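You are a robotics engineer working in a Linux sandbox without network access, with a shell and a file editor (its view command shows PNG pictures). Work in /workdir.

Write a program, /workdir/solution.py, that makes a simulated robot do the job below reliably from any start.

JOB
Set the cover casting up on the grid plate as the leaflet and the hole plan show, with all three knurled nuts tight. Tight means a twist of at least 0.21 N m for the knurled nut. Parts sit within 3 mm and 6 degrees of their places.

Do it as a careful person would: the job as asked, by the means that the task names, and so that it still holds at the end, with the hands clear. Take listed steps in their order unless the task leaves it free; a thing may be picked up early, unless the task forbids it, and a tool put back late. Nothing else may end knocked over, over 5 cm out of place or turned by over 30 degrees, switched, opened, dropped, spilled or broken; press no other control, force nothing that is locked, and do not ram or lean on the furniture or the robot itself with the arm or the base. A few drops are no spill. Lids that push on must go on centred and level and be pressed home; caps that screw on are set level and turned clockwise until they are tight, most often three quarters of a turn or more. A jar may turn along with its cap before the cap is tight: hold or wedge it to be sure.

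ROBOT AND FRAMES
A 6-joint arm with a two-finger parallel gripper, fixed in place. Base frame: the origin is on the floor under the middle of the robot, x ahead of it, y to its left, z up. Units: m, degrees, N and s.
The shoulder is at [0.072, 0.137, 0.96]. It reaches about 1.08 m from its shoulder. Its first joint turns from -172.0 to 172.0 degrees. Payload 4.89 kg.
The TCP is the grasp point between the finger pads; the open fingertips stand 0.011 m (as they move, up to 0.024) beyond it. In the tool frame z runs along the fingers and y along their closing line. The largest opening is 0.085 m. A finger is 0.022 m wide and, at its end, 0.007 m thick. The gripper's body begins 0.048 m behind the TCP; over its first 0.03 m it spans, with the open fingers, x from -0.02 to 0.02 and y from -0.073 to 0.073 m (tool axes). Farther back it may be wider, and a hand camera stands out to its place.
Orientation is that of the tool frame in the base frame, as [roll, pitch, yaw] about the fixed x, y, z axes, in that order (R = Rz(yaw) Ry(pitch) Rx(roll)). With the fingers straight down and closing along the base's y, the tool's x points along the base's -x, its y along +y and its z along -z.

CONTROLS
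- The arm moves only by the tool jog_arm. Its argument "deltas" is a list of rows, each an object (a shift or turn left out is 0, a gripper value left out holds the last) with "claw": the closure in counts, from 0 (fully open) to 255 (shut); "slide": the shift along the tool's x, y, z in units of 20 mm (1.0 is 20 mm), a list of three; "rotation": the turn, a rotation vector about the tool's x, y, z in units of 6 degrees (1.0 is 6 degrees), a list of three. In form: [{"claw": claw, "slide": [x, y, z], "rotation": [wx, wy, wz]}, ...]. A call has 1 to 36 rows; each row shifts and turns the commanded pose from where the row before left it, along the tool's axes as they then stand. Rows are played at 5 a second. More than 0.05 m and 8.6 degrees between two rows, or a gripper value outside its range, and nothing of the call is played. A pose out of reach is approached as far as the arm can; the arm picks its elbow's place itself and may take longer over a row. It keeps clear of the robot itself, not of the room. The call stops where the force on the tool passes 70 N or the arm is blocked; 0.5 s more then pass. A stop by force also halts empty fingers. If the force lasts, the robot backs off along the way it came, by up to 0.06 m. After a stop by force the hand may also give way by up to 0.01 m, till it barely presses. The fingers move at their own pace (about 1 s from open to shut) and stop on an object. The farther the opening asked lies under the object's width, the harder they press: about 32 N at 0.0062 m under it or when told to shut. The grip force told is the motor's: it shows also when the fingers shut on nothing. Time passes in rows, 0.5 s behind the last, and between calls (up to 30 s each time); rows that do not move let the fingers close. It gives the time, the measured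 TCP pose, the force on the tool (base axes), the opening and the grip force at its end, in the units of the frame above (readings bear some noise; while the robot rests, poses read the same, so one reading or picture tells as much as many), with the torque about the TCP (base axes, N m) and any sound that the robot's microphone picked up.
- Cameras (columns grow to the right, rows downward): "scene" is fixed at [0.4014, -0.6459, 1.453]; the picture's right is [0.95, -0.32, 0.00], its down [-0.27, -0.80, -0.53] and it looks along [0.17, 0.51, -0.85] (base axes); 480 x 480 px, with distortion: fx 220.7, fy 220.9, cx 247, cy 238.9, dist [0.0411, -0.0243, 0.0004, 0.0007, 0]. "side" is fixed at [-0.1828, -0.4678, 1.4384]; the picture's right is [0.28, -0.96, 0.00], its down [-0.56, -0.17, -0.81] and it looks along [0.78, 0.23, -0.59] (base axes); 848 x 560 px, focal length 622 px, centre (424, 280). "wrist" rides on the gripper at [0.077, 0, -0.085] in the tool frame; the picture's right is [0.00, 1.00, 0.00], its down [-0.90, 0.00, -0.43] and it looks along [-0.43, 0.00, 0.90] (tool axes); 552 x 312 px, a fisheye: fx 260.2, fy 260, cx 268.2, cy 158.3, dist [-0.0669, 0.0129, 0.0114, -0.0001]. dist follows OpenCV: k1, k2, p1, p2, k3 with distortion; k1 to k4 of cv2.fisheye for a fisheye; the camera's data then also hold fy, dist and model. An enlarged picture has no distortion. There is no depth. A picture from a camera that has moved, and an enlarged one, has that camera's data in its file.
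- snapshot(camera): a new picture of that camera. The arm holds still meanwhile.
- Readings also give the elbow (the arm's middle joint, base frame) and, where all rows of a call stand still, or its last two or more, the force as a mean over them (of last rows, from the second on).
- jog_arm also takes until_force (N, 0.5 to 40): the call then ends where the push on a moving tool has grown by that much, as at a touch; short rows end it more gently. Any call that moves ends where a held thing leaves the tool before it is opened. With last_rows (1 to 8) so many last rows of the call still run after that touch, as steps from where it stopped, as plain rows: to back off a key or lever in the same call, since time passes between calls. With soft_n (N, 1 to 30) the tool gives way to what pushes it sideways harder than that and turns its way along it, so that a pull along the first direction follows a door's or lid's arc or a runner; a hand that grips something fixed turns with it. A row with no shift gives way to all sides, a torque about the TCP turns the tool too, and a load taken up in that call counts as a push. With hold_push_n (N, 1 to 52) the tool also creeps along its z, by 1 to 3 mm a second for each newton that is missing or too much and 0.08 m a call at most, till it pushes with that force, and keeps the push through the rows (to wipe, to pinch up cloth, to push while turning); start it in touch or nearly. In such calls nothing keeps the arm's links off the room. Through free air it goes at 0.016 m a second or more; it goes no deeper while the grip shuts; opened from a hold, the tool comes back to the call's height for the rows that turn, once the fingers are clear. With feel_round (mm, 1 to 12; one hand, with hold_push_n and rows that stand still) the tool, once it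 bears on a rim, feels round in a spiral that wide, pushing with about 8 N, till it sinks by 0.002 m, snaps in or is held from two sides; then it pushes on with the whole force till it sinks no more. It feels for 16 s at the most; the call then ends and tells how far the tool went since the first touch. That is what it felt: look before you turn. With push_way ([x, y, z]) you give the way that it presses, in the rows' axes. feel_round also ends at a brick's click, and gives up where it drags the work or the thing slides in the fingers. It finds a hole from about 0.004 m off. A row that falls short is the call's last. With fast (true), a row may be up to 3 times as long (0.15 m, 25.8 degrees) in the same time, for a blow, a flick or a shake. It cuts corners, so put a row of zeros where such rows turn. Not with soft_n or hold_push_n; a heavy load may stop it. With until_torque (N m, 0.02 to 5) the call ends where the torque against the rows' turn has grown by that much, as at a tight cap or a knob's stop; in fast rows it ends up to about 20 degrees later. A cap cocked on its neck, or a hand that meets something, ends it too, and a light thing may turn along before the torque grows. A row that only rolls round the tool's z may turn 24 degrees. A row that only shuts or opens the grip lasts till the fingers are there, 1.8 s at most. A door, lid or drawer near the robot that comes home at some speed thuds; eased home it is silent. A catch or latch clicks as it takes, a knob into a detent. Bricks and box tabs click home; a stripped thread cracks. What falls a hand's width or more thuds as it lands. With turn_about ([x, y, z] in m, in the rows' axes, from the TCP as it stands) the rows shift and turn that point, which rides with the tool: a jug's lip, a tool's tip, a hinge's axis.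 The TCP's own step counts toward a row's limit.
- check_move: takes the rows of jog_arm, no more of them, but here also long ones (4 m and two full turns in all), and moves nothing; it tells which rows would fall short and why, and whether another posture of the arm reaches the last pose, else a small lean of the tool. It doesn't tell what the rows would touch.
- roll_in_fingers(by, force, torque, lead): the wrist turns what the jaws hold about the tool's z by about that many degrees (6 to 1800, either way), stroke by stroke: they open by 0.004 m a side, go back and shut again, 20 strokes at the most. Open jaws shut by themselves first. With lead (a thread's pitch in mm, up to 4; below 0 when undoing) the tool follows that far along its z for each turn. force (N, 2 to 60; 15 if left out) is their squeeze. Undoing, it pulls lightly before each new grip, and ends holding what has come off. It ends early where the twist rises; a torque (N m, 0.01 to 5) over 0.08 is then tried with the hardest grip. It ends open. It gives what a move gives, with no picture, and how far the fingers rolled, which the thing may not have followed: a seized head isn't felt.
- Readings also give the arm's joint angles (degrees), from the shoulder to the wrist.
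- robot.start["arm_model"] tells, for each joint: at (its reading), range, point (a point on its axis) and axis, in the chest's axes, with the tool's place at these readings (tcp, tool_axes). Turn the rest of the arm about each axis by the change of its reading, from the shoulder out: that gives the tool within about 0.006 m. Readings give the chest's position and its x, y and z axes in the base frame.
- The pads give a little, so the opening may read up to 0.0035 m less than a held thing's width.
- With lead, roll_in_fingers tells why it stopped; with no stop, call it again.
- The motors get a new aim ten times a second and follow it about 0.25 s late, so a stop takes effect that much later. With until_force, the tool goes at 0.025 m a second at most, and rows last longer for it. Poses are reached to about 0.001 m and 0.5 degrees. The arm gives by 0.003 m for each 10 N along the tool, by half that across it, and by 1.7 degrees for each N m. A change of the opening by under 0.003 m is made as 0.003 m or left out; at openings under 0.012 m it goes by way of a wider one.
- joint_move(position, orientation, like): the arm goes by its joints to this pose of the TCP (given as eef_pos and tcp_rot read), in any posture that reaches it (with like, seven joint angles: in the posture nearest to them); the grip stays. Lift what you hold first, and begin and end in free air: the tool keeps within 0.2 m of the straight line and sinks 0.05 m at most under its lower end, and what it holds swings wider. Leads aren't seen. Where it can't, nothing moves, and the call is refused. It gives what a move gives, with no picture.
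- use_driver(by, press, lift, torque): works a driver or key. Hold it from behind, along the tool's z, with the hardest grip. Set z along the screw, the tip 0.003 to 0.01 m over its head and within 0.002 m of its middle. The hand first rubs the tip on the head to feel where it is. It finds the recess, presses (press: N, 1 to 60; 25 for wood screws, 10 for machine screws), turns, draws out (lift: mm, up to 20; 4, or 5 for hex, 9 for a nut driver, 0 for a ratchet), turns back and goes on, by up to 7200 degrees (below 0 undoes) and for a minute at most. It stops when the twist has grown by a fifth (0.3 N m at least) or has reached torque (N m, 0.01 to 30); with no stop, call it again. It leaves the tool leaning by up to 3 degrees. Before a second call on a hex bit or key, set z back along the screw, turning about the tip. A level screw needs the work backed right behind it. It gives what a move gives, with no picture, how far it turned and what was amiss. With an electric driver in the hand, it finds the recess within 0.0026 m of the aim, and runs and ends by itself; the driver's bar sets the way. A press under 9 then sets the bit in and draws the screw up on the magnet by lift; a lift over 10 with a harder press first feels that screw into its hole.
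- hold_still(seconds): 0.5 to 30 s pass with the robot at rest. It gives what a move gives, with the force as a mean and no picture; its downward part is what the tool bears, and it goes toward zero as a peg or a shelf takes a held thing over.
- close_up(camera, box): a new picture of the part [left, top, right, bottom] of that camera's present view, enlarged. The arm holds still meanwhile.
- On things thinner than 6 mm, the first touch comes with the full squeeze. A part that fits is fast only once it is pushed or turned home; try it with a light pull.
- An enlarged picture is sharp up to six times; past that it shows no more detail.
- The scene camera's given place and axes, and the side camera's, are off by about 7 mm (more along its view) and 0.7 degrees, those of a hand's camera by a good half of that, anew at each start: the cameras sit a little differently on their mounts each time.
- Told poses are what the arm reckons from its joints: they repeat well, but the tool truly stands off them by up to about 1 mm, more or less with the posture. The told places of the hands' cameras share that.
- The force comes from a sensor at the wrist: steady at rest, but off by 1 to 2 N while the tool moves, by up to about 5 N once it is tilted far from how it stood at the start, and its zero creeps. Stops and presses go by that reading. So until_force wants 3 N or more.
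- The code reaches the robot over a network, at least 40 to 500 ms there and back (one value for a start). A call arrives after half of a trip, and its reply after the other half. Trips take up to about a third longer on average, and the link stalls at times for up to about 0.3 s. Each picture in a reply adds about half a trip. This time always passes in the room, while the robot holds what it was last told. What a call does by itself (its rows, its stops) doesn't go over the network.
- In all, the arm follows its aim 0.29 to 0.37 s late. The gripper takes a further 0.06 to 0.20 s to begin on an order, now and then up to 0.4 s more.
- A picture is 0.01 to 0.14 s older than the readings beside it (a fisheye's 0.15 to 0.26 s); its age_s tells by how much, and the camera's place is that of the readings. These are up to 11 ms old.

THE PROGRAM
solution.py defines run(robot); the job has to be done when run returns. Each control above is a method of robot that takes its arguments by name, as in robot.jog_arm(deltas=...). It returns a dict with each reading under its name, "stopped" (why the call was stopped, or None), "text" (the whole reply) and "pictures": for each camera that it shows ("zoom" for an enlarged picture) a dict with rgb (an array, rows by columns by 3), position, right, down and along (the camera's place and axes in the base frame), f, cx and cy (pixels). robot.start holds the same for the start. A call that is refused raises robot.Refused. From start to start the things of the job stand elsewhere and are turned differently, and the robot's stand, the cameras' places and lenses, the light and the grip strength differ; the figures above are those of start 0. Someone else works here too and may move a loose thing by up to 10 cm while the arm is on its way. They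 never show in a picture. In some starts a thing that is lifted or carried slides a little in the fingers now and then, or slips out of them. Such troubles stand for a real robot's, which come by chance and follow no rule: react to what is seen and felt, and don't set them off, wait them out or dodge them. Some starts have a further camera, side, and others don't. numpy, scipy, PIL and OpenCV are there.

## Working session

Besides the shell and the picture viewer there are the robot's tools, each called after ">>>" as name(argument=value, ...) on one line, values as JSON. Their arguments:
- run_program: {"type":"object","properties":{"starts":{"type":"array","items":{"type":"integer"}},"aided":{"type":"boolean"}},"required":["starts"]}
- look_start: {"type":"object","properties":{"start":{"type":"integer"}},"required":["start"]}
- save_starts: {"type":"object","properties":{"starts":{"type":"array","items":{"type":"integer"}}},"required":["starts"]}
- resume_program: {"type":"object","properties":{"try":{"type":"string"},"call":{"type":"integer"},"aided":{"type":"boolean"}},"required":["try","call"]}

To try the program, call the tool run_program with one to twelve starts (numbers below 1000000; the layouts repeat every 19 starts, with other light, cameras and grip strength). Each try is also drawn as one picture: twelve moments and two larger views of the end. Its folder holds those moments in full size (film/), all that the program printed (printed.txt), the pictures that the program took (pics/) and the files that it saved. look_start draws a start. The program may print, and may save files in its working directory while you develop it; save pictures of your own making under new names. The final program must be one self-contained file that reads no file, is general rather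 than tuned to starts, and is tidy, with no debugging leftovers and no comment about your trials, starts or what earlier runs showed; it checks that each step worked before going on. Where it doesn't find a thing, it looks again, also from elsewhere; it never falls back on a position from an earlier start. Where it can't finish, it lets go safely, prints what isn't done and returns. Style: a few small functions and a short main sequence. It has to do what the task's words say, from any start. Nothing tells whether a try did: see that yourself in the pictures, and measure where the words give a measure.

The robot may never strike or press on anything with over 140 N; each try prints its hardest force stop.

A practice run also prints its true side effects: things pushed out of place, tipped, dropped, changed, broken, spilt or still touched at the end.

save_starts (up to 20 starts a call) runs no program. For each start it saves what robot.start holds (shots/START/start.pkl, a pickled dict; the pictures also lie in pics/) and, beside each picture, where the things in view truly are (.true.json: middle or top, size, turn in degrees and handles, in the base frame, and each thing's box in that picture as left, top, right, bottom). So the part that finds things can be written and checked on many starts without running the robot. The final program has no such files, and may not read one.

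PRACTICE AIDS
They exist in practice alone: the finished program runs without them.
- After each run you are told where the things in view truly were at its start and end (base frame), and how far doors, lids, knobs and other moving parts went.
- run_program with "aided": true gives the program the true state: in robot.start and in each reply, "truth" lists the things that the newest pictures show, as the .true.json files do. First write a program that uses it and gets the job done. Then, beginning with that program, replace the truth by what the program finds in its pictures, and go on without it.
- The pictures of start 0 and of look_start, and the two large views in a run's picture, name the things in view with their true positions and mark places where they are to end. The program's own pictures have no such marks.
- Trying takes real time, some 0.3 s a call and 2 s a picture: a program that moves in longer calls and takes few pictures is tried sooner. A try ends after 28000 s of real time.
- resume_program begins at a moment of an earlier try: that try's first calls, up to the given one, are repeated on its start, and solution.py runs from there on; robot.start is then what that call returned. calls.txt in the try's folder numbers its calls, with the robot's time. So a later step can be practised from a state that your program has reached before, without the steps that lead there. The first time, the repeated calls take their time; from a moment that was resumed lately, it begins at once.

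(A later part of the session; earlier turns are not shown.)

View /workdir/v/a.jpg

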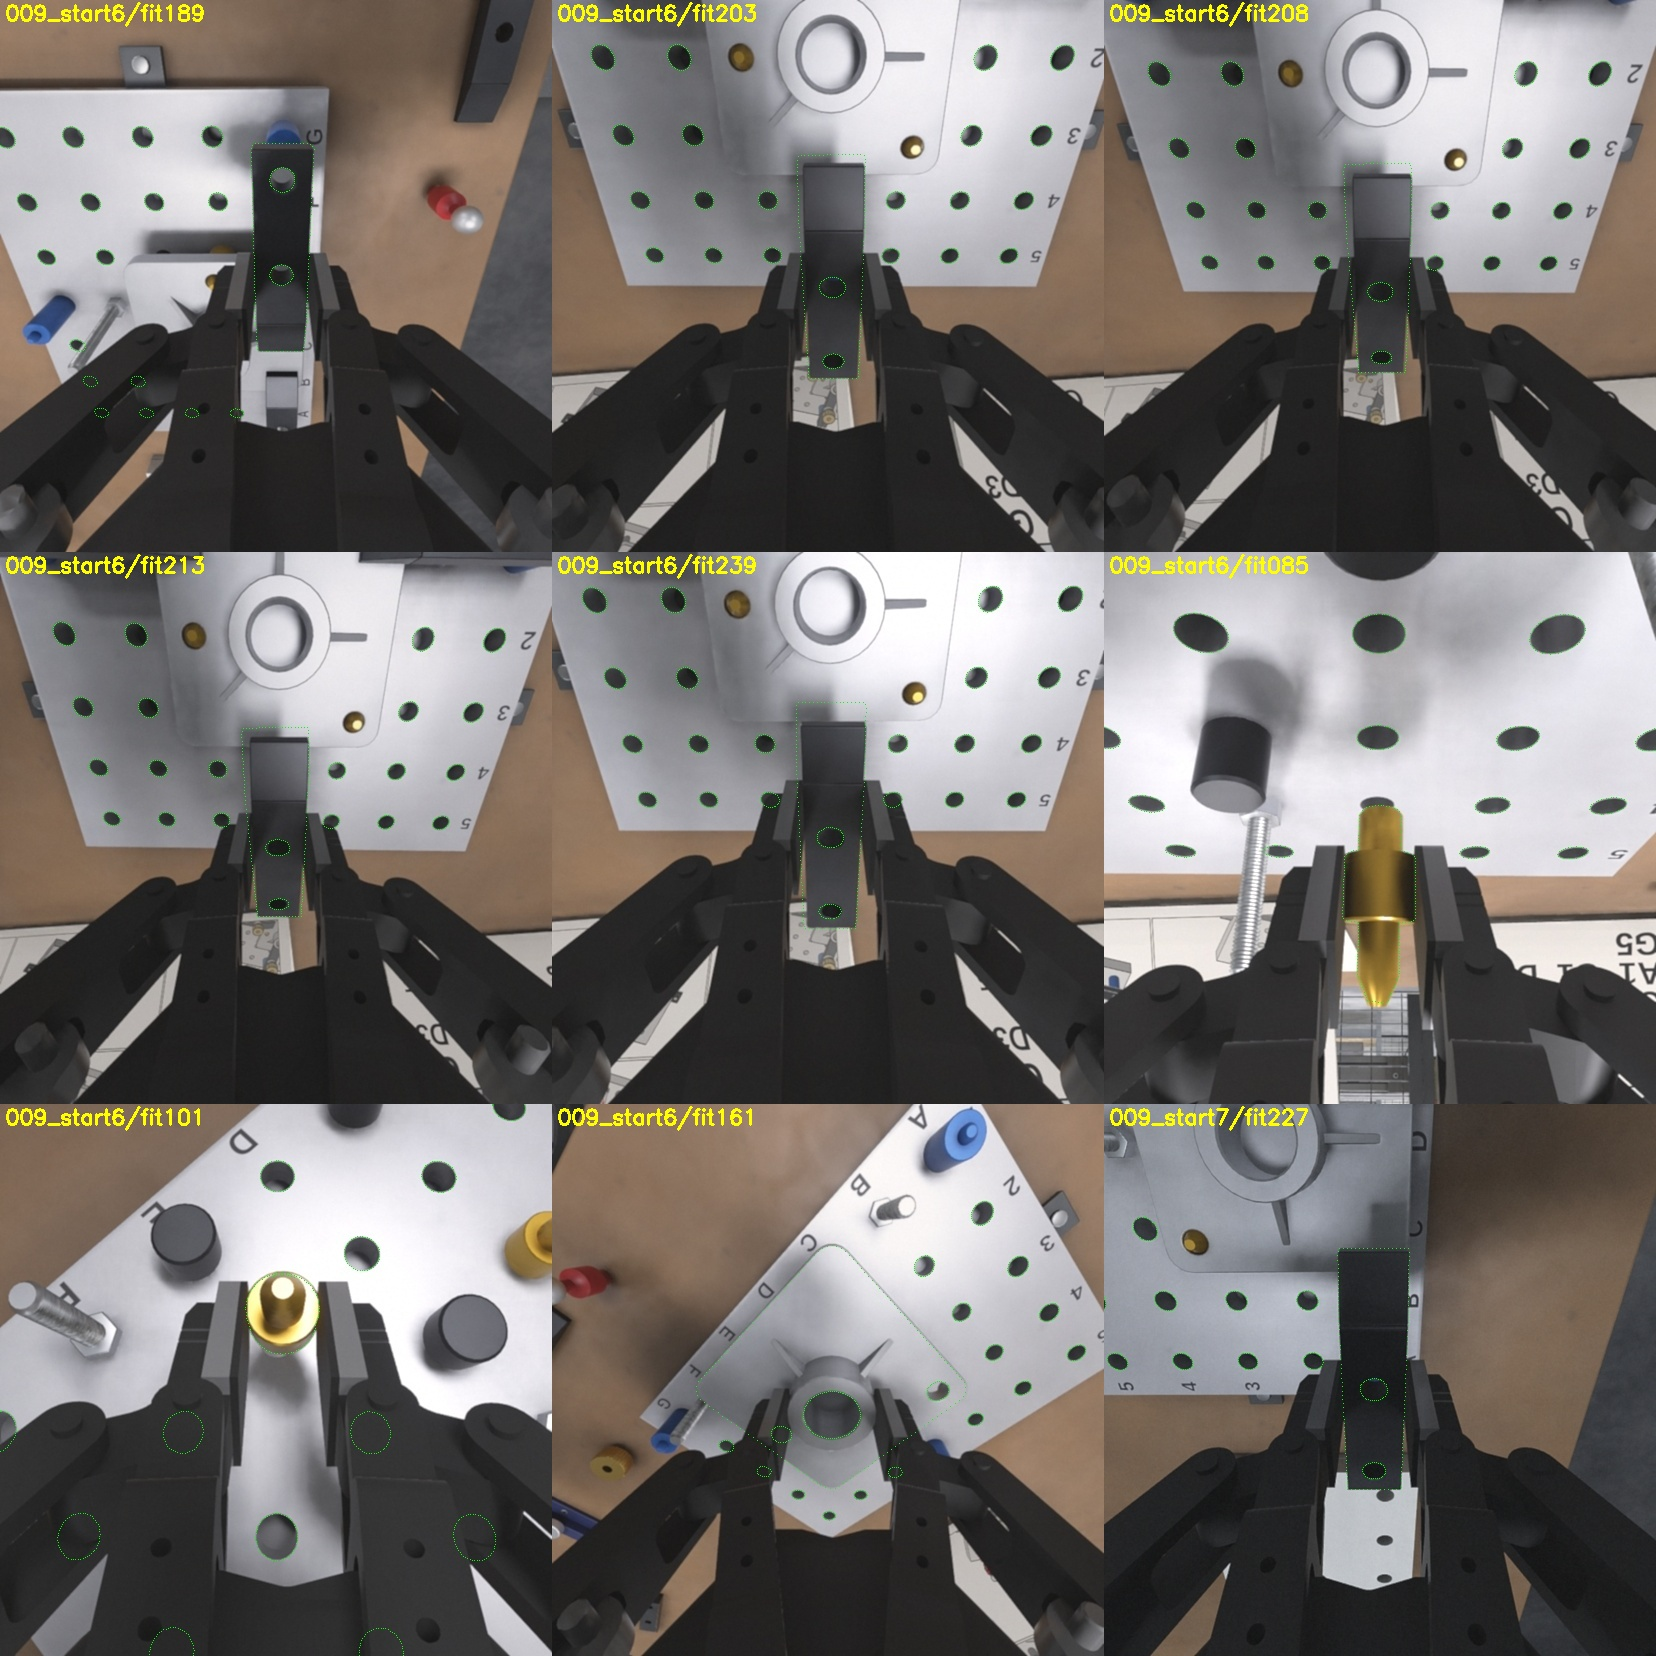

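```bash
cd /workdir/dev; wc -l p*.py; cat build.py; cat p1_geometry.py p2_shapes.py p3_arm.py
```

```text
   89 p1_geometry.py
  139 p2_shapes.py
  128 p3_arm.py
  129 p4_view.py
  130 p5_fit.py
   90 p6_plate.py
  205 p7_bench.py
  162 p8_grips.py
  239 p9_job.py
 1311 total
import glob,sys
s="".join(open(f).read() for f in sorted(glob.glob("/workdir/dev/p[0-9]*_*.py")))
if sys.argv[1]!="final": s+=open("/workdir/dev/tail.py").read()
for extra in sys.argv[2:]: s+=open(extra).read()
compile(s,"solution.py","exec"); open("/workdir/solution.py","w").write(s); print(len(s.splitlines()),"lines")
"""Sets the cover casting up on the grid plate, as the set-up sheet and the hole plan show.

Everything is found with the wrist camera, by fitting the parts' known shapes to its pictures.
Poses are 4x4 matrices in the base frame; lengths are in metres and angles in degrees.
"""
from contextlib import suppress
from dataclasses import dataclass, field
from functools import cached_property
from itertools import product

import cv2
import numpy as np
from scipy.spatial import ConvexHull, cKDTree
from scipy.spatial.transform import Rotation

MM = 0.001
UP = np.array([0.0, 0.0, 1.0])


class Trouble(Exception):
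    """A step did not work out."""


# ---------------------------------------------------------------- poses

def frame(rotation=np.eye(3), position=(0, 0, 0)):
    pose = np.eye(4)
    pose[:3, :3], pose[:3, 3] = rotation, position
    return pose


def shift(x=0.0, y=0.0, z=0.0):
    return frame(position=(x, y, z))


def turn(x=0.0, y=0.0, z=0.0):
    return frame(Rotation.from_rotvec([x, y, z], degrees=True).as_matrix())


def nudge(step):
    """The pose of a small step: three shifts in mm and a rotation vector in degrees."""
    return frame(cv2.Rodrigues(np.radians(step[3:6]))[0], np.multiply(step[:3], MM))


def inverse(pose):
    return frame(pose[:3, :3].T, -pose[:3, :3].T @ pose[:3, 3])


def apply(pose, points):
    return np.asarray(points) @ pose[:3, :3].T + pose[:3, 3]


def raised(pose, height):
    return shift(z=height) @ pose


def unit(vectors):
    return vectors / (np.linalg.norm(vectors, axis=-1, keepdims=True) + 1e-12)


def rotation_vector(pose):
    return Rotation.from_matrix(pose[:3, :3]).as_rotvec(degrees=True)


def heading(vector):
    return np.degrees(np.arctan2(vector[1], vector[0]))


def angle(a, b):
    return np.degrees(np.arccos(np.clip(unit(np.asarray(a)) @ unit(np.asarray(b)), -1, 1)))


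def tilt_of(pose):
    """0 for upright, 90 for lying, 180 for on its head."""
    return 90 * round(angle(pose[:3, 2], UP) / 90)


def wrapped(degrees):
    return (degrees + 180) % 360 - 180


def alike(a, b, distance, degrees):
    return np.linalg.norm((a - b)[:3, 3]) < distance and np.linalg.norm(rotation_vector(inverse(a) @ b)) < degrees


def fingers_down(yaw):
    """The tool pointing down, with its camera looking out along the given heading."""
    return turn(z=yaw) @ turn(y=180)


# ---------------------------------------------------------------- shapes (given in mm)

def ring(radius, z, x=0, y=0):
    steps = np.radians(np.arange(0, 360, 10))
    return np.column_stack([x + radius * np.cos(steps), y + radius * np.sin(steps), np.full(36, z)]) * MM


def lathe(*profile, x=0, y=0):
    """A convex turned piece, from (height, radius) pairs."""
    return np.vstack([ring(radius, z, x, y) for z, radius in profile])


def block(xs, ys, zs):
    return np.array(list(product(xs, ys, zs))) * MM


@dataclass
class Shape:
    """What a thing looks like and the room it takes, as convex pieces."""
    colour: str
    pieces: list                                 # of that colour
    blinds: list = field(default_factory=list)   # of other looks, hiding some of the outline
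    bulk: list = field(default_factory=list)     # only in the way
    holes: list = field(default_factory=list)    # rims of dark holes, open upward
    tops: list = field(default_factory=list)     # rims of flat faces that look up,
    feet: list = field(default_factory=list)     # and of those that look down

    @cached_property
    def solids(self):
        return [piece for piece in self.pieces + self.blinds + self.bulk if np.ptp(piece, axis=0).min() > 0]

    @cached_property
    def corners(self):
        return np.vstack(self.solids)

    @cached_property
    def middle(self):
        return (self.corners.min(0) + self.corners.max(0)) / 2

    @cached_property
    def radius(self):
        return np.linalg.norm(self.corners - self.middle, axis=1).max()

    @cached_property
    def core(self):
        """A box just inside the first piece."""
        return np.array([[self.solids[0].min(0) + MM, self.solids[0].max(0) - MM]])

    @cached_property
    def faces(self):
        return [ConvexHull(piece).equations for piece in self.solids]

    @cached_property
    def skin(self):
        """Points all over the surface, for clearance checks."""
        clouds = []
        for piece in self.solids:
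            cell = np.clip(np.ptp(piece, axis=0).max() / 50, 2.5 * MM, 8 * MM)
            for a, b, c in piece[ConvexHull(piece).simplices]:
                shares = np.linspace(0, 1, int(np.linalg.norm([b - a, c - a, c - b], axis=1).max() / cell * 1.5) + 2)
                s, t = (grid.reshape(-1, 1) for grid in np.meshgrid(shares, shares))
                points = a + s * (1 - t) * (b - a) + s * t * (c - a)
                clouds.append((np.round(points / cell), points))
        cells, points = (np.vstack(column) for column in zip(*clouds))
        outermost = np.argsort(-np.linalg.norm(points - self.middle, axis=1))
        return points[outermost][np.unique(cells[outermost], axis=0, return_index=True)[1]]


PITCH = 40
PLATE_HEIGHT = 22 * MM
STUDS = ("B1", "F1", "D4")
HOLES = [column + row for column in "ABCDEFG" for row in "12345" if column + row not in STUDS]


def grid_place(name):
    """Where a hole of the plan lies on the plate, in mm."""
    return dict(x=(ord(name[0]) - ord("D")) * PITCH, y=(int(name[1]) - 3) * PITCH)


def card(width):
    """A card that leans back over its foot."""
    face, foot = (np.vstack([block((-width / 2, width / 2), (y,), (z,)) for y, z in ((0, 0), end)])
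                  for end in ((150, 260), (190, 0)))
    return Shape("pale", [np.vstack([face, face + [0, MM, 0]]), foot], bulk=[np.vstack([face, foot])])


def rounded_square(half, corner, *heights):
    centres = product((corner - half, half - corner), repeat=2)
    return np.vstack([ring(corner, z, x, y) for x, y in centres for z in heights])


SPIGOT = lathe((0, 4.6), (1.5, 5.5), (12, 5.5))
BALL = lathe(*[(45 - 8 * np.cos(a), 8 * np.sin(a)) for a in np.radians(np.arange(10, 180, 20))])
RIB = np.vstack([block((19,), (-2, 2), (10, 25)), block((42,), (-2, 2), (10,))])
SHAPES = {
    "plate": Shape("pale", [], holes=[ring(6, 0, **grid_place(name)) for name in HOLES],
                   bulk=[block((-145, 145), (-105, 105), (-22, 0))]
                   + [block((145 * side, 166 * side), (-11, 11), (-22, -17)) for side in (-1, 1)]
                   + [lathe((-17, 5), (-14, 5), x=156 * side) for side in (-1, 1)]
                   + [lathe((0, 7.5), (6, 7.5), **grid_place(name)) for name in STUDS]
                   + [lathe((0, 4), (58, 4), **grid_place(name)) for name in STUDS]),
    "sheet": card(420),
    "plan": card(300),
    "rack": Shape("pale", [block((-80, 80), (-85, 85), (18,))], bulk=[block((-80, 80), (-85, 85), (0, 18))]),
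    "holder": Shape("navy", [block((-70, 70), (-22, 22), (0, 3)), block((-68, 68), (-7, 7), (3, 12))]),
    "casting": Shape("pale", [rounded_square(53, 9, 10)],
                     bulk=[rounded_square(53, 9, 0, 10), lathe((10, 20), (32, 20))] + [apply(turn(z=yaw), RIB) for yaw in (45, 180, 270)],
                     holes=[ring(5.8, 10, -40, 40), ring(5.8, 10, 40, 0), ring(13, 32)]),
    "washer": Shape("pale", [ring(11.7, 7)], bulk=[lathe((0, 12), (7, 12))], tops=[ring(11.3, 7), ring(5.25, 7)]),
    "clamp": Shape("dark", [np.vstack([block((-51, 26), (-11, 11), (0, 12)), block((47,), (-11, 11), (0, 5))])],
                   holes=[ring(4.8, 12), ring(4.6, 12, x=-40)]),
    "nut": Shape("brass", [lathe((0, 9), (5, 9)), lathe((5, 14.4), (18, 14.4))],
                 holes=[ring(4.3, 18)], feet=[ring(4.3, 0), ring(9, 0)]),
    "button": Shape("dark", [SPIGOT, lathe((12, 9.5), (12.5, 10), (31, 10), (32, 9))],
                    tops=[ring(9, 32)], feet=[ring(4.6, 0), ring(9.5, 12)]),
    "dowel": Shape("brass", [SPIGOT, lathe((12, 8.5), (12.5, 9), (27.5, 9), (28, 8.5)), lathe((28, 5), (41, 5), (47, 2.3))]),
    "heel": Shape("blue", [SPIGOT, lathe((12, 8.5), (12.5, 9), (41.5, 9), (42, 8.5)), lathe((42, 3.5), (45.5, 3.5), (48, 2))]),
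    "ball": Shape("red", [SPIGOT, lathe((12, 8.5), (12.5, 9), (26, 9), (29.5, 3.5)), lathe((29, 3.5), (38, 3.5))], blinds=[BALL]),
}


def tip_depth(opening):
    """How far the fingertips stand beyond the TCP."""
    return np.sqrt(0.057 ** 2 - (opening / 2 - 0.005) ** 2) - 0.0328


def hand_boxes(opening):
    """The hand as boxes [low corner, high corner] in the tool frame; the camera comes last."""
    half, tip = opening / 2 / MM, tip_depth(opening) / MM
    finger = [((-11, half, tip - 38), (11, half + 7.5, tip)),
              ((-8, half, tip - 38), (8, half + 13.5, tip - 4)),
              ((-14, half, tip - 55), (14, half + 32, tip - 37)),
              ((-20, half * 0.6, -92), (20, max(half + 32, 66), tip - 50))]
    mirrored = [((x0, -y1, z0), (x1, -y0, z1)) for (x0, y0, z0), (x1, y1, z1) in finger]
    body = [((-20, -42, -92), (20, 42, -48)), ((-38, -38, -200), (38, 38, -88)),
            ((-57, -16, -122), (-30, 16, -78)), ((30, -14, -125), (99, 14, -78))]
    return np.array(finger + mirrored + body) * MM


# ---------------------------------------------------------------- the arm

PAUSE = [{"slide": [0, 0, 0]}] * 2


class Arm:
    """Straight moves to absolute poses, and what the arm can reach."""

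    def __init__(self, robot):
        self.robot, self.reading = robot, robot.start
        model = robot.start["arm_model"]
        points = np.array(model["point"]) + robot.start["chest position"]
        across = np.array(model["axis"][1])
        self.shoulder = points[0]
        self.side_step = (points[5] - points[0]) @ across
        self.links = [np.linalg.norm(np.cross(points[b] - points[a], across)) for a, b in ((1, 3), (3, 4))]
        self.wrist_link = np.linalg.norm(np.cross(points[6] - points[5], model["axis"][6]))
        self.hand_length = (np.array(model["tcp"]) - model["point"][5]) @ np.array(model["axis"][6])

    @property
    def pose(self):
        rotation = Rotation.from_euler("xyz", self.reading["tcp_rot"], degrees=True)
        return frame(rotation.as_matrix(), self.reading["eef_pos"])

    @property
    def opening(self):
        return self.reading["gripper_width"]

    @property
    def gripping(self):
        return self.reading["grip_force"] > 5 and self.opening > 0.008

    def grips(self, width):
        return self.gripping and -4.5 * MM < self.opening - width < 2 * MM

    def posture(self, pose):
        """The base and tool joint angles and the places of the wrist's joints; None out of reach."""
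        outer = pose[:3, 3] - self.hand_length * pose[:3, 2]
        radius = np.linalg.norm((outer - self.shoulder)[:2])
        if radius < 2 * self.side_step:
            return None
        base = heading(outer - self.shoulder) - np.degrees(np.arcsin(self.side_step / radius))
        ahead, across = turn(z=base)[:3, :2].T
        link = np.cross(pose[:3, 2], across)
        if np.linalg.norm(link) < 0.4:
            return None
        link = unit(link)
        inner = outer - self.wrist_link * link
        span = inner - self.shoulder - self.side_step * across
        roll = heading([-link @ pose[:3, 0], link @ pose[:3, 1]])
        if span @ ahead < 0.24 or np.linalg.norm(span) > sum(self.links) - 0.015:
            return None
        return base, roll, np.array([outer, inner, inner - self.side_step * across])

    def reaches(self, pose):
        posture = self.posture(pose)
        return posture is not None and abs(posture[1]) < 165

    def within_reach(self, pose):
        """The pose, drawn toward the arm's working range if it lies outside."""
        for _ in range(40):
            if self.posture(pose) is None:
                out = (pose[:3, 3] - self.shoulder)[:2]
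                pose = shift(*unit(out) * np.sign(0.6 - np.linalg.norm(out)) * 0.01) @ pose
        return pose

    def lean_and_yaw(self, pose):
        """Splits a pose into its lean from upright and a yaw that the tool's joint can follow."""
        lean = unit(np.cross(-UP, pose[:3, 2])) * angle(-UP, pose[:3, 2])
        yaw = heading(-(turn(*-lean) @ pose)[:3, 0])
        bearing = heading(pose[:3, 3] - self.shoulder)
        base, roll = (self.posture(pose) or (bearing - 12, wrapped(bearing - 12 - yaw)))[:2]
        return np.r_[lean, base - roll + wrapped(yaw - base + roll)]

    def path(self, poses, stride=0.045):
        """The poses, with as many between them as the rows of a move need."""
        path = [poses[0]]
        for start, goal in zip(poses, poses[1:]):
            way, a, b = (goal - start)[:3, 3], self.lean_and_yaw(start), self.lean_and_yaw(goal)
            swing = np.linalg.norm(b[:3] - a[:3]) + abs(b[3] - a[3])
            count = int(max(np.linalg.norm(way) / stride, swing / 8)) + 1
            for share in np.arange(1, count + 1) / count:
                mix = a + share * (b - a)
                path.append(shift(*start[:3, 3] + share * way) @ turn(*mix[:3]) @ fingers_down(mix[3]))
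        return path

    def rows(self, poses, stride):
        path = self.path([self.pose, *poses], stride)
        steps = [inverse(a) @ b for a, b in zip(path, path[1:])]
        return [{"slide": (step[:3, 3] / 0.02).tolist(), "rotation": (rotation_vector(step) / 6).tolist()} for step in steps]

    def jog(self, rows, **options):
        """Plays the rows, and tells why they were stopped, if they were."""
        for first in range(0, len(rows), 36):
            self.reading = self.robot.jog_arm(deltas=rows[first:first + 36], **options)
            if self.reading["stopped"]:
                return self.reading["stopped"]
        return None

    def move(self, *poses, stride=0.045, opening=None):
        """Moves through free air by way of the poses, and comes to rest at the last."""
        rows = self.rows(poses, stride) + PAUSE
        if opening is not None:
            rows[0]["claw"] = claw_counts(opening)
        stopped = self.jog(rows)
        if stopped or not alike(self.pose, poses[-1], 0.015, 4):
            raise Trouble(stopped or "a move fell short")

    def feel_to(self, pose, force, stride=1.5 * MM):
        """Moves slowly toward the pose; tells whether a touch ended the move."""
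        return self.jog(self.rows([pose], stride) + PAUSE, until_force=force) is not None

    def roll(self, degrees, **options):
        """Turns what the fingers are round by up to that much; gives how far it went and why it stopped."""
        rolled, stopped = 0, ""
        while not stopped and rolled < abs(degrees) - 30:
            self.reading = self.robot.roll_in_fingers(by=float(np.sign(degrees) * min(abs(degrees) - rolled, 1800)), **options)
            rolled, stopped = rolled + max(abs(self.reading["fingers rolled"]), 90), self.reading["stopped"] or ""
        return rolled, stopped

    def set_opening(self, opening):
        self.jog([{"claw": claw_counts(opening)}])


def claw_counts(opening):
    return int(np.interp(opening, [0, 0.0103, 0.0423, 0.0644, 0.085], [255, 224, 128, 64, 0]))
```

```bash
cd /workdir/dev; cat p4_view.py p5_fit.py p6_plate.py
```

```text
# ---------------------------------------------------------------- pictures

class View:
    """An undistorted picture of the wrist camera, with the place it was taken from."""

    def __init__(self, picture, eye):
        self.raw, self.eye, self.f = picture["rgb"], eye, picture["f"]
        self.centre = np.array([picture["cx"], picture["cy"]]) - 0.5
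        self.told = camera_pose(picture)
        self.hand, self.opening = self.told @ inverse(eye.mount), eye.arm.opening

    @property
    def pose(self):
        return self.told @ self.eye.correction

    def project(self, points, pose=None):
        pose = self.pose if pose is None else pose
        local = (points - pose[:3, 3]) @ pose[:3, :3]
        return self.f * local[..., :2] / np.maximum(local[..., 2:], 0.01) + self.centre

    def at_height(self, pixels, height):
        """Where the rays of the pixels meet a level plane."""
        flat = (np.asarray(pixels, float) - self.centre) / self.f
        rays = np.concatenate([flat, np.ones_like(flat[..., :1])], -1) @ self.pose[:3, :3].T
        return self.pose[:3, 3] + rays * (height - self.pose[2, 3]) / np.minimum(rays[..., 2:], -0.02)

    def pixel_size(self, point):
        return max((point - self.pose[:3, 3]) @ self.pose[:3, 2], 0.05) / self.f

    def has_near(self, point, radius):
        """Whether the picture may show anything within that radius of the point."""
        half = np.array(self.raw.shape[1::-1]) / 2
        return (abs(self.project(point) - half) < half + radius / self.pixel_size(point)).all()

    def shows(self, points, against_hand=False):
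        """Which points are in the picture, not hidden, and (if so asked) not seen against the hand."""
        pixels = self.project(points)
        shown = ((pixels > 3) & (pixels < np.array(self.raw.shape[1::-1]) - 4)).all(-1)
        hand = self.hand, hand_boxes(self.opening)[:-1], np.inf if against_hand else 0.98
        for pose, boxes, share in [hand] + [(thing.pose, thing.shape.core, 1) for thing in self.eye.screens]:
            origin = (self.pose[:3, 3] - pose[:3, 3]) @ pose[:3, :3]
            cuts = (boxes - origin) / ((points - self.pose[:3, 3]) @ pose[:3, :3] + 1e-9)[:, None, None]
            enter, leave = cuts.min(-2).max(-1), cuts.max(-2).min(-1)
            shown &= ~((enter < leave) & (enter > 0) & (enter < share)).any(-1)
        return shown

    def cover(self, pieces, margin=1):
        """A mask of the pixels that these convex pieces take."""
        mask = np.zeros(self.raw.shape[:2], np.uint8)
        for piece in pieces:
            cv2.fillConvexPoly(mask, cv2.convexHull(np.round(self.project(piece)).astype(np.int32)), 1)
        return cv2.dilate(mask, np.ones((2 * margin + 1,) * 2, np.uint8)).astype(np.float32)

    @cached_property
    def clear(self):
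        """1 where the picture shows the room, 0 where it shows the hand."""
        boxes = hand_boxes(self.opening)[:9]
        return 1 - self.cover([apply(self.hand, list(product(*box.T))) for box in boxes], 3)

    @cached_property
    def rgb(self):
        return cv2.GaussianBlur(self.raw.astype(np.float32), None, 0.7) * self.eye.balance

    @cached_property
    def grey(self):
        return self.rgb.mean(2)

    @cached_property
    def colours(self):
        """For each colour of the job's things, how much each pixel looks like it (0 to 1)."""
        red, green, blue = np.log(self.rgb + 10).transpose(2, 0, 1)
        warm, gold, cold = red - green, green - blue, blue - red
        neutral = ramp(abs(cold), 0.27, 0.13) * ramp(abs(gold - warm), 0.25, 0.15)
        wood = ramp(abs(cold + 0.36), 0.2, 0.13) * ramp(abs(gold - warm), 0.18, 0.1) * ramp(self.grey, 35, 50)
        plenty = (wood > 0.5).mean() > 0.08
        level = np.median(self.grey[wood > 0.5]) if plenty else 0.5 * np.percentile(self.grey, 80)
        bright = ramp(self.grey / level, 0.95, 1.25)
        black = ramp(self.grey / level, 0.5, 0.3) * ramp(abs(gold - warm), 0.25, 0.15) * ramp(cold, 0.27, 0.13)
        return {"wood": wood, "pale": neutral * bright, "dark": np.maximum(neutral * (1 - bright), black),
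                "brass": ramp(gold - warm, 0.1, 0.26) * ramp(-cold, 0.05, 0.2), "red": ramp(warm - gold, 0.2, 0.5),
                "blue": ramp(cold, -0.05, 0.25) * ramp(-warm, 0.0, 0.14),
                "navy": ramp(cold, 0.05, 0.25) * ramp(-warm, 0.25, 0.15)}


def ramp(values, none, full):
    return np.clip((values - none) / (full - none), 0, 1)


def camera_pose(picture):
    axes = np.column_stack([picture["right"], picture["down"], picture["along"]])
    return frame(Rotation.from_matrix(axes).as_matrix(), picture["position"])


def sample(image, pixels, outside=0.0):
    """The image's values at an array of pixel places."""
    flat = np.clip(pixels, -9, 9999).reshape(-1, 2).astype(np.float32)
    padded = np.concatenate([flat, np.zeros((-len(flat) % 512, 2), np.float32)]).reshape(-1, 512, 2)
    values = cv2.remap(image, padded, None, cv2.INTER_LINEAR, borderValue=(outside,) * 4)
    return values.reshape(-1, *image.shape[2:])[:len(flat)].reshape(pixels.shape[:-1] + image.shape[2:])


class Eye:
    """The wrist camera: how it sits on the hand, and enlarged pictures of places in the room."""

    def __init__(self, arm):
        self.arm, self.lens = arm, arm.robot.start["pictures"]["wrist"]
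        self.mount = inverse(arm.pose) @ camera_pose(self.lens)
        self.correction = np.eye(4)
        self.balance = np.ones(3, np.float32)
        self.screens = []   # known things that hide others

    def shoot(self, point, radius):
        """A picture of about that radius round the point."""
        local = apply(inverse(self.arm.pose @ self.mount), point)
        off_axis = np.radians(angle(local, UP))
        spread = off_axis * (1 + self.lens["dist"][0] * off_axis ** 2)
        middle = self.lens["f"] * spread * unit(local[:2]) + [self.lens["cx"], self.lens["cy"]]
        half = self.lens["f"] * np.arctan(radius / np.linalg.norm(local)) * 0.95
        size = np.array(self.lens["rgb"].shape[1::-1])
        low, high = np.clip(middle - half, 0, size - 40), np.clip(middle + half, 40, size)
        reply = self.arm.robot.close_up(camera="wrist", box=[int(edge) for edge in (*low, *high)])
        return View(reply["pictures"]["zoom"], self)

    def aimed(self, point, distance, attitude):
        """The tool pose of that attitude which has the point on the camera's axis."""
        seen = apply(attitude @ self.mount, [0, 0, distance]) - attitude[:3, 3]
        return frame(attitude[:3, :3], point - seen)


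# ---------------------------------------------------------------- fitting shapes to pictures

SIDE, HOLE, FACE = range(3)   # the sorts of edge


def rim(points, view, spacing):
    """Evenly spread points of a convex piece's outline, their outward normals in the picture, and its polygon."""
    pixels = view.project(points)
    order = cv2.convexHull(pixels.astype(np.float32), returnPoints=False).ravel()
    order = np.append(order, order[0])
    sides = np.diff(pixels[order], axis=0)
    walked = np.append(0, np.cumsum(np.linalg.norm(sides, axis=1)))
    stops = np.linspace(0, walked[-1], int(np.clip(walked[-1] / spacing, 12, 150)), endpoint=False) + 1e-6
    normals = unit(sides)[:, ::-1] * [1, -1]
    spread = np.column_stack([np.interp(stops, walked, axis) for axis in points[order].T])
    side = np.clip(np.searchsorted(walked, stops) - 1, 0, len(sides) - 1)
    return spread, normals[side], (normals, (normals * pixels[order[:-1]]).sum(1))


def outline(shape, pose, view, spacing=1.5 * MM):
    """The edges of a shape: points, their normals in the picture, and their sorts."""
    size = view.pixel_size(apply(pose, shape.middle))
    spacing = max(spacing / size, 2)
    solids = [rim(apply(pose, piece), view, spacing) for piece in shape.pieces + shape.blinds]
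    found = [(np.zeros((0, 3)), np.zeros((0, 2)), np.zeros(0))]
    for points, normals, _ in solids[:len(shape.pieces)]:
        probes = view.project(points) + normals * (0.5 + 0.5 * MM / size)
        free = np.ones(len(points), bool)
        for _, _, polygon in solids:
            free &= (probes @ polygon[0].T > polygon[1]).any(1)
        found.append((points[free], normals[free], np.full(free.sum(), SIDE)))
    for rims, facing, sort in ((shape.holes, 1, HOLE), (shape.tops, 1, FACE), (shape.feet, -1, FACE)):
        if angle(facing * pose[:3, 2], view.pose[:3, 3] - pose[:3, 3]) < 70:
            for points, normals, _ in (rim(apply(pose, circle), view, spacing) for circle in rims):
                found.append((points, -normals, np.full(len(points), sort)))
    return [np.concatenate(column) for column in zip(*found)]


@dataclass
class Edges:
    """Points of a shape (in its own frame) and the picture's edges that were found for them."""
    view: View
    points: np.ndarray
    normals: np.ndarray
    pixels: np.ndarray
    noise: float
    sought: int

    def misses(self, pose, camera=None):
        gaps = self.view.project(apply(pose, self.points), camera) - self.pixels
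        return (gaps * self.normals).sum(1) / self.noise


def find_edges(shape, pose, view, search):
    """Looks across the outline for the step from the shape's colour to something else."""
    points, normals, sorts = outline(shape, pose, view)
    shown = view.shows(points, against_hand=shape.colour == "dark")
    points, normals, sorts = points[shown], normals[shown], sorts[shown, None]
    size = view.pixel_size(apply(pose, shape.middle))
    reach, gap = int(search / size + 2.5), int(max(1.1 * MM / size, 2))
    pixels = view.project(points)
    if len(points) == 0:
        return Edges(view, points, normals, pixels, 1.0, 0)
    lines = pixels[:, None] + np.arange(-reach - gap, reach + gap + 1)[:, None] * normals[:, None]
    rgb, like = sample(view.rgb, lines), sample(view.colours[shape.colour], lines)
    step = (rgb[:, :-2] - rgb[:, 2:])[:, gap - 1:gap + 2 * reach]
    into_hole = np.maximum(step.mean(2), 0) * np.sqrt(3)
    trust = np.clip(2 * (like[:, :-2 * gap] - like[:, 2 * gap:]), 0.4 * like[:, :-2 * gap] * (shape.colour == "pale"), 1)
    strength = np.where(sorts == HOLE, into_hole, np.linalg.norm(step, axis=2) * np.where(sorts == SIDE, trust, 1))
    strength *= np.exp(-0.5 * (np.arange(-reach, reach + 1) / reach) ** 2)
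    best = strength[:, 1:-1].argmax(1) + 1
    before, peak, after = (strength[np.arange(len(best)), best + k] for k in (-1, 0, 1))
    good = (peak > 5) & (peak >= before) & (peak >= after)
    offset = best - reach + 0.5 * (after - before) / np.maximum(2 * peak - before - after, 1e-6)
    return Edges(view, apply(inverse(pose), points[good]), normals[good], (pixels + offset[:, None] * normals)[good],
                 0.35 + 0.1 * MM / size, len(points))


def robust_step(misses, step, slack, spread, worth=40):
    """The step that explains the edges best, with outliers set aside and slack as its prior."""
    for _ in range(4):
        errors = misses(step)
        slopes = np.column_stack([(misses(step + 0.01 * axis) - errors) / 0.01 for axis in np.eye(len(step))])
        weights = min(1, worth / max(len(errors), 1)) / (1 + (errors / spread) ** 2)
        normal = slopes.T @ (slopes * weights[:, None]) + np.diag(1 / slack ** 2)
        step = step - np.linalg.solve(normal, slopes.T @ (errors * weights) + step / slack ** 2)
    return step


def fit(shape, pose, views, slack, search=4 * MM, axes=np.eye(4)):
    """Refines a pose; slack is how far it may be off (mm, degrees) along and about the given axes.

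    Returns the pose and the share of its outline that the pictures bear out.
    """
    views = [view for view in views if view.has_near(apply(pose, shape.middle), shape.radius)] or views[:1]
    pivot = frame(axes[:3, :3], apply(pose, shape.middle))
    rest = inverse(pivot) @ pose
    step, slack = np.zeros(6), np.array(slack, float)
    for reach, spread in ((search, 8), (search * 0.7, 5), (search * 0.4, 3), (1 * MM, 1.5), (0.7 * MM, 1.5)):
        edges = [find_edges(shape, pivot @ nudge(step) @ rest, view, reach) for view in views]

        def misses(trial):
            moved = pivot @ nudge(trial) @ rest
            return np.concatenate([edge.misses(moved) for edge in edges])

        step = robust_step(misses, step, slack, spread)
    return pivot @ nudge(step) @ rest, (abs(misses(step)) < 3).sum() / max(sum(edge.sought for edge in edges), 20)


def match(shape, pose, views, images, cell, span):
    """Slides a shape over a level grid of places; gives the best likeness (0 to 1) and its pose."""
    steps = np.arange(-span, span + 1) * cell
    offsets = np.array([(x, y, 0) for x in steps for y in steps])
    contrast, seen, full = np.zeros(len(offsets)), np.zeros(len(offsets)), 1
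    for view, like in zip(views, images):
        if not view.has_near(apply(pose, shape.middle), shape.radius + span * cell):
            continue
        points, normals, sorts = outline(shape, pose, view, spacing=shape.radius / 6)
        points, normals = points[sorts == SIDE], normals[sorts == SIDE] * cell / view.pixel_size(apply(pose, shape.middle))
        if len(points) == 0 or not view.shows(np.vstack([points + corner for corner in offsets[[0, span, -1]]])).any():
            continue
        pixels = view.project(points + offsets[:, None])
        clear = sample(view.clear, pixels)
        for depth in (0.75, 2):
            contrast += (clear * (sample(like, pixels - depth * normals) - sample(like, pixels + depth * normals))).sum(1) / 2
        seen, full = seen + clear.sum(1), max(full, len(points))
    scores = contrast / np.maximum(seen, 0.7 * full)
    return scores.max(), shift(*offsets[scores.argmax()]) @ pose


# ---------------------------------------------------------------- the plate, and the camera's seat on the hand

USUAL_BENCH = 0.74


def level_grid(centre, cell, columns, rows):
    """A grid of points in the xy plane of a pose."""
    xs, ys = (np.arange(-count, count + 1) * cell for count in (columns, rows))
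    return apply(centre, np.stack(np.broadcast_arrays(xs[None], ys[:, None], 0.0), -1))


def dark_spots(view, height):
    """The places of hole-sized dark spots on a level plane."""
    plane = level_grid(shift(*view.at_height(view.centre, height)), 2 * MM, 300, 300)
    flat = sample(view.grey, view.project(plane))
    around = cv2.medianBlur(np.minimum(flat, 255).astype(np.uint8), 13) + np.float32(8)
    darkness = 1 - cv2.GaussianBlur(flat, None, 1.2) / around
    return plane[(darkness == cv2.dilate(darkness, np.ones((9, 9)))) & (darkness > 0.25) & (around > 70)]


def plate_in(view):
    """The rough pose of the grid plate, or of the plate turned about, if the view shows its holes."""
    spots = dark_spots(view, USUAL_BENCH + PLATE_HEIGHT)
    tree, pattern = cKDTree(spots), np.array([hole.mean(0) for hole in SHAPES["plate"].holes])
    best, most = None, 22
    for a, b in tree.query_pairs(2.3 * PITCH * MM):
        for way in (spots[b] - spots[a], spots[a] - spots[b]):
            scale = np.linalg.norm(way) / (2 * PITCH * MM)
            if scale < 0.85:
                continue
            middle, origin = (spots[a] + spots[b]) / 2, view.pose[:3, 3]
            gaps, _ = tree.query(apply(shift(*middle) @ turn(z=heading(way)), pattern * scale))
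            count = np.exp(-(gaps / 0.008) ** 2).sum()
            if count > most:
                best, most = shift(*origin + (middle - origin) / scale) @ turn(z=heading(way)), count
    return best


def plate_fitted(view):
    """The pose of the plate from one close view; the studs tell which way round it lies."""
    rough = plate_in(view)
    if rough is None:
        return None
    fits = [fit(SHAPES["plate"], rough @ turn(z=half), [view], (5, 5, 10, 0.5, 0.5, 3), 5 * MM) for half in (0, 180)]
    pose, quality = max(fits, key=lambda result: result[1])
    return pose if quality > 0.6 else None


def find_plate(arm, eye):
    """Looks round from above until the plate is seen, then from close by."""
    base = arm.posture(arm.pose)[0]
    for radius, bearing in product((0.5, 0.65), sorted([base, -80, -45, -10, 25, 60], key=lambda b: abs(b - base))):
        pose = shift(*arm.shoulder[:2]) @ turn(z=bearing) @ shift(radius, arm.side_step, USUAL_BENCH + 0.38) @ fingers_down(0)
        arm.move(pose)
        rough = plate_in(eye.shoot(apply(pose @ eye.mount, [0, 0, 0.5]), 0.45))
        if rough is not None:
            ahead = rough[:3, 1] * np.sign(rough[:3, 1] @ (rough[:3, 3] - arm.shoulder))
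            arm.move(arm.within_reach(eye.aimed(rough[:3, 3], 0.33, fingers_down(heading(ahead)))))
            plate = plate_fitted(eye.shoot(rough[:3, 3], 0.18))
            if plate is not None:
                return plate
    raise Trouble("the grid plate was not found")


def solve_mount(eye, plate, views):
    """Finds the camera's true seat and the plate's pose from views of its holes."""
    step, slack = np.zeros(12), np.array([9, 9, 9, 0.1, 0.1, 3] + [4, 4, 4, 0.5, 0.5, 0.5])
    plate = shift(*plate[:3, 3]) @ turn(z=heading(plate[:3, 0]))
    own = [fit(SHAPES["plate"], plate, [view], (9, 9, 9, 0.5, 0.5, 1), 6 * MM)[0] for view in views]
    edges = [find_edges(SHAPES["plate"], pose, view, 1 * MM) for pose, view in zip(own, views)]

    def misses(trial):
        return np.concatenate([edge.misses(plate @ nudge(trial), edge.view.told @ nudge(trial[6:])) for edge in edges])

    for spread in (30, 5, 2):
        step = robust_step(misses, step, slack, spread, worth=2000)
    if np.median(abs(misses(step))) > 1.5:
        raise Trouble("the views of the plate do not agree")
    eye.correction = nudge(step[6:])
    return plate @ nudge(step)


def set_white(eye, view, plate):
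    """Takes the bare plate for grey."""
    colours = sample(view.raw.astype(np.float32), view.project(level_grid(plate, 5 * MM, 26, 18))).reshape(-1, 3)
    colours = colours[(colours.min(1) > 90) & (colours.max(1) < 248)]
    if len(colours) > 50:
        eye.balance = np.median(colours.mean(1, keepdims=True) / colours, axis=0)
```

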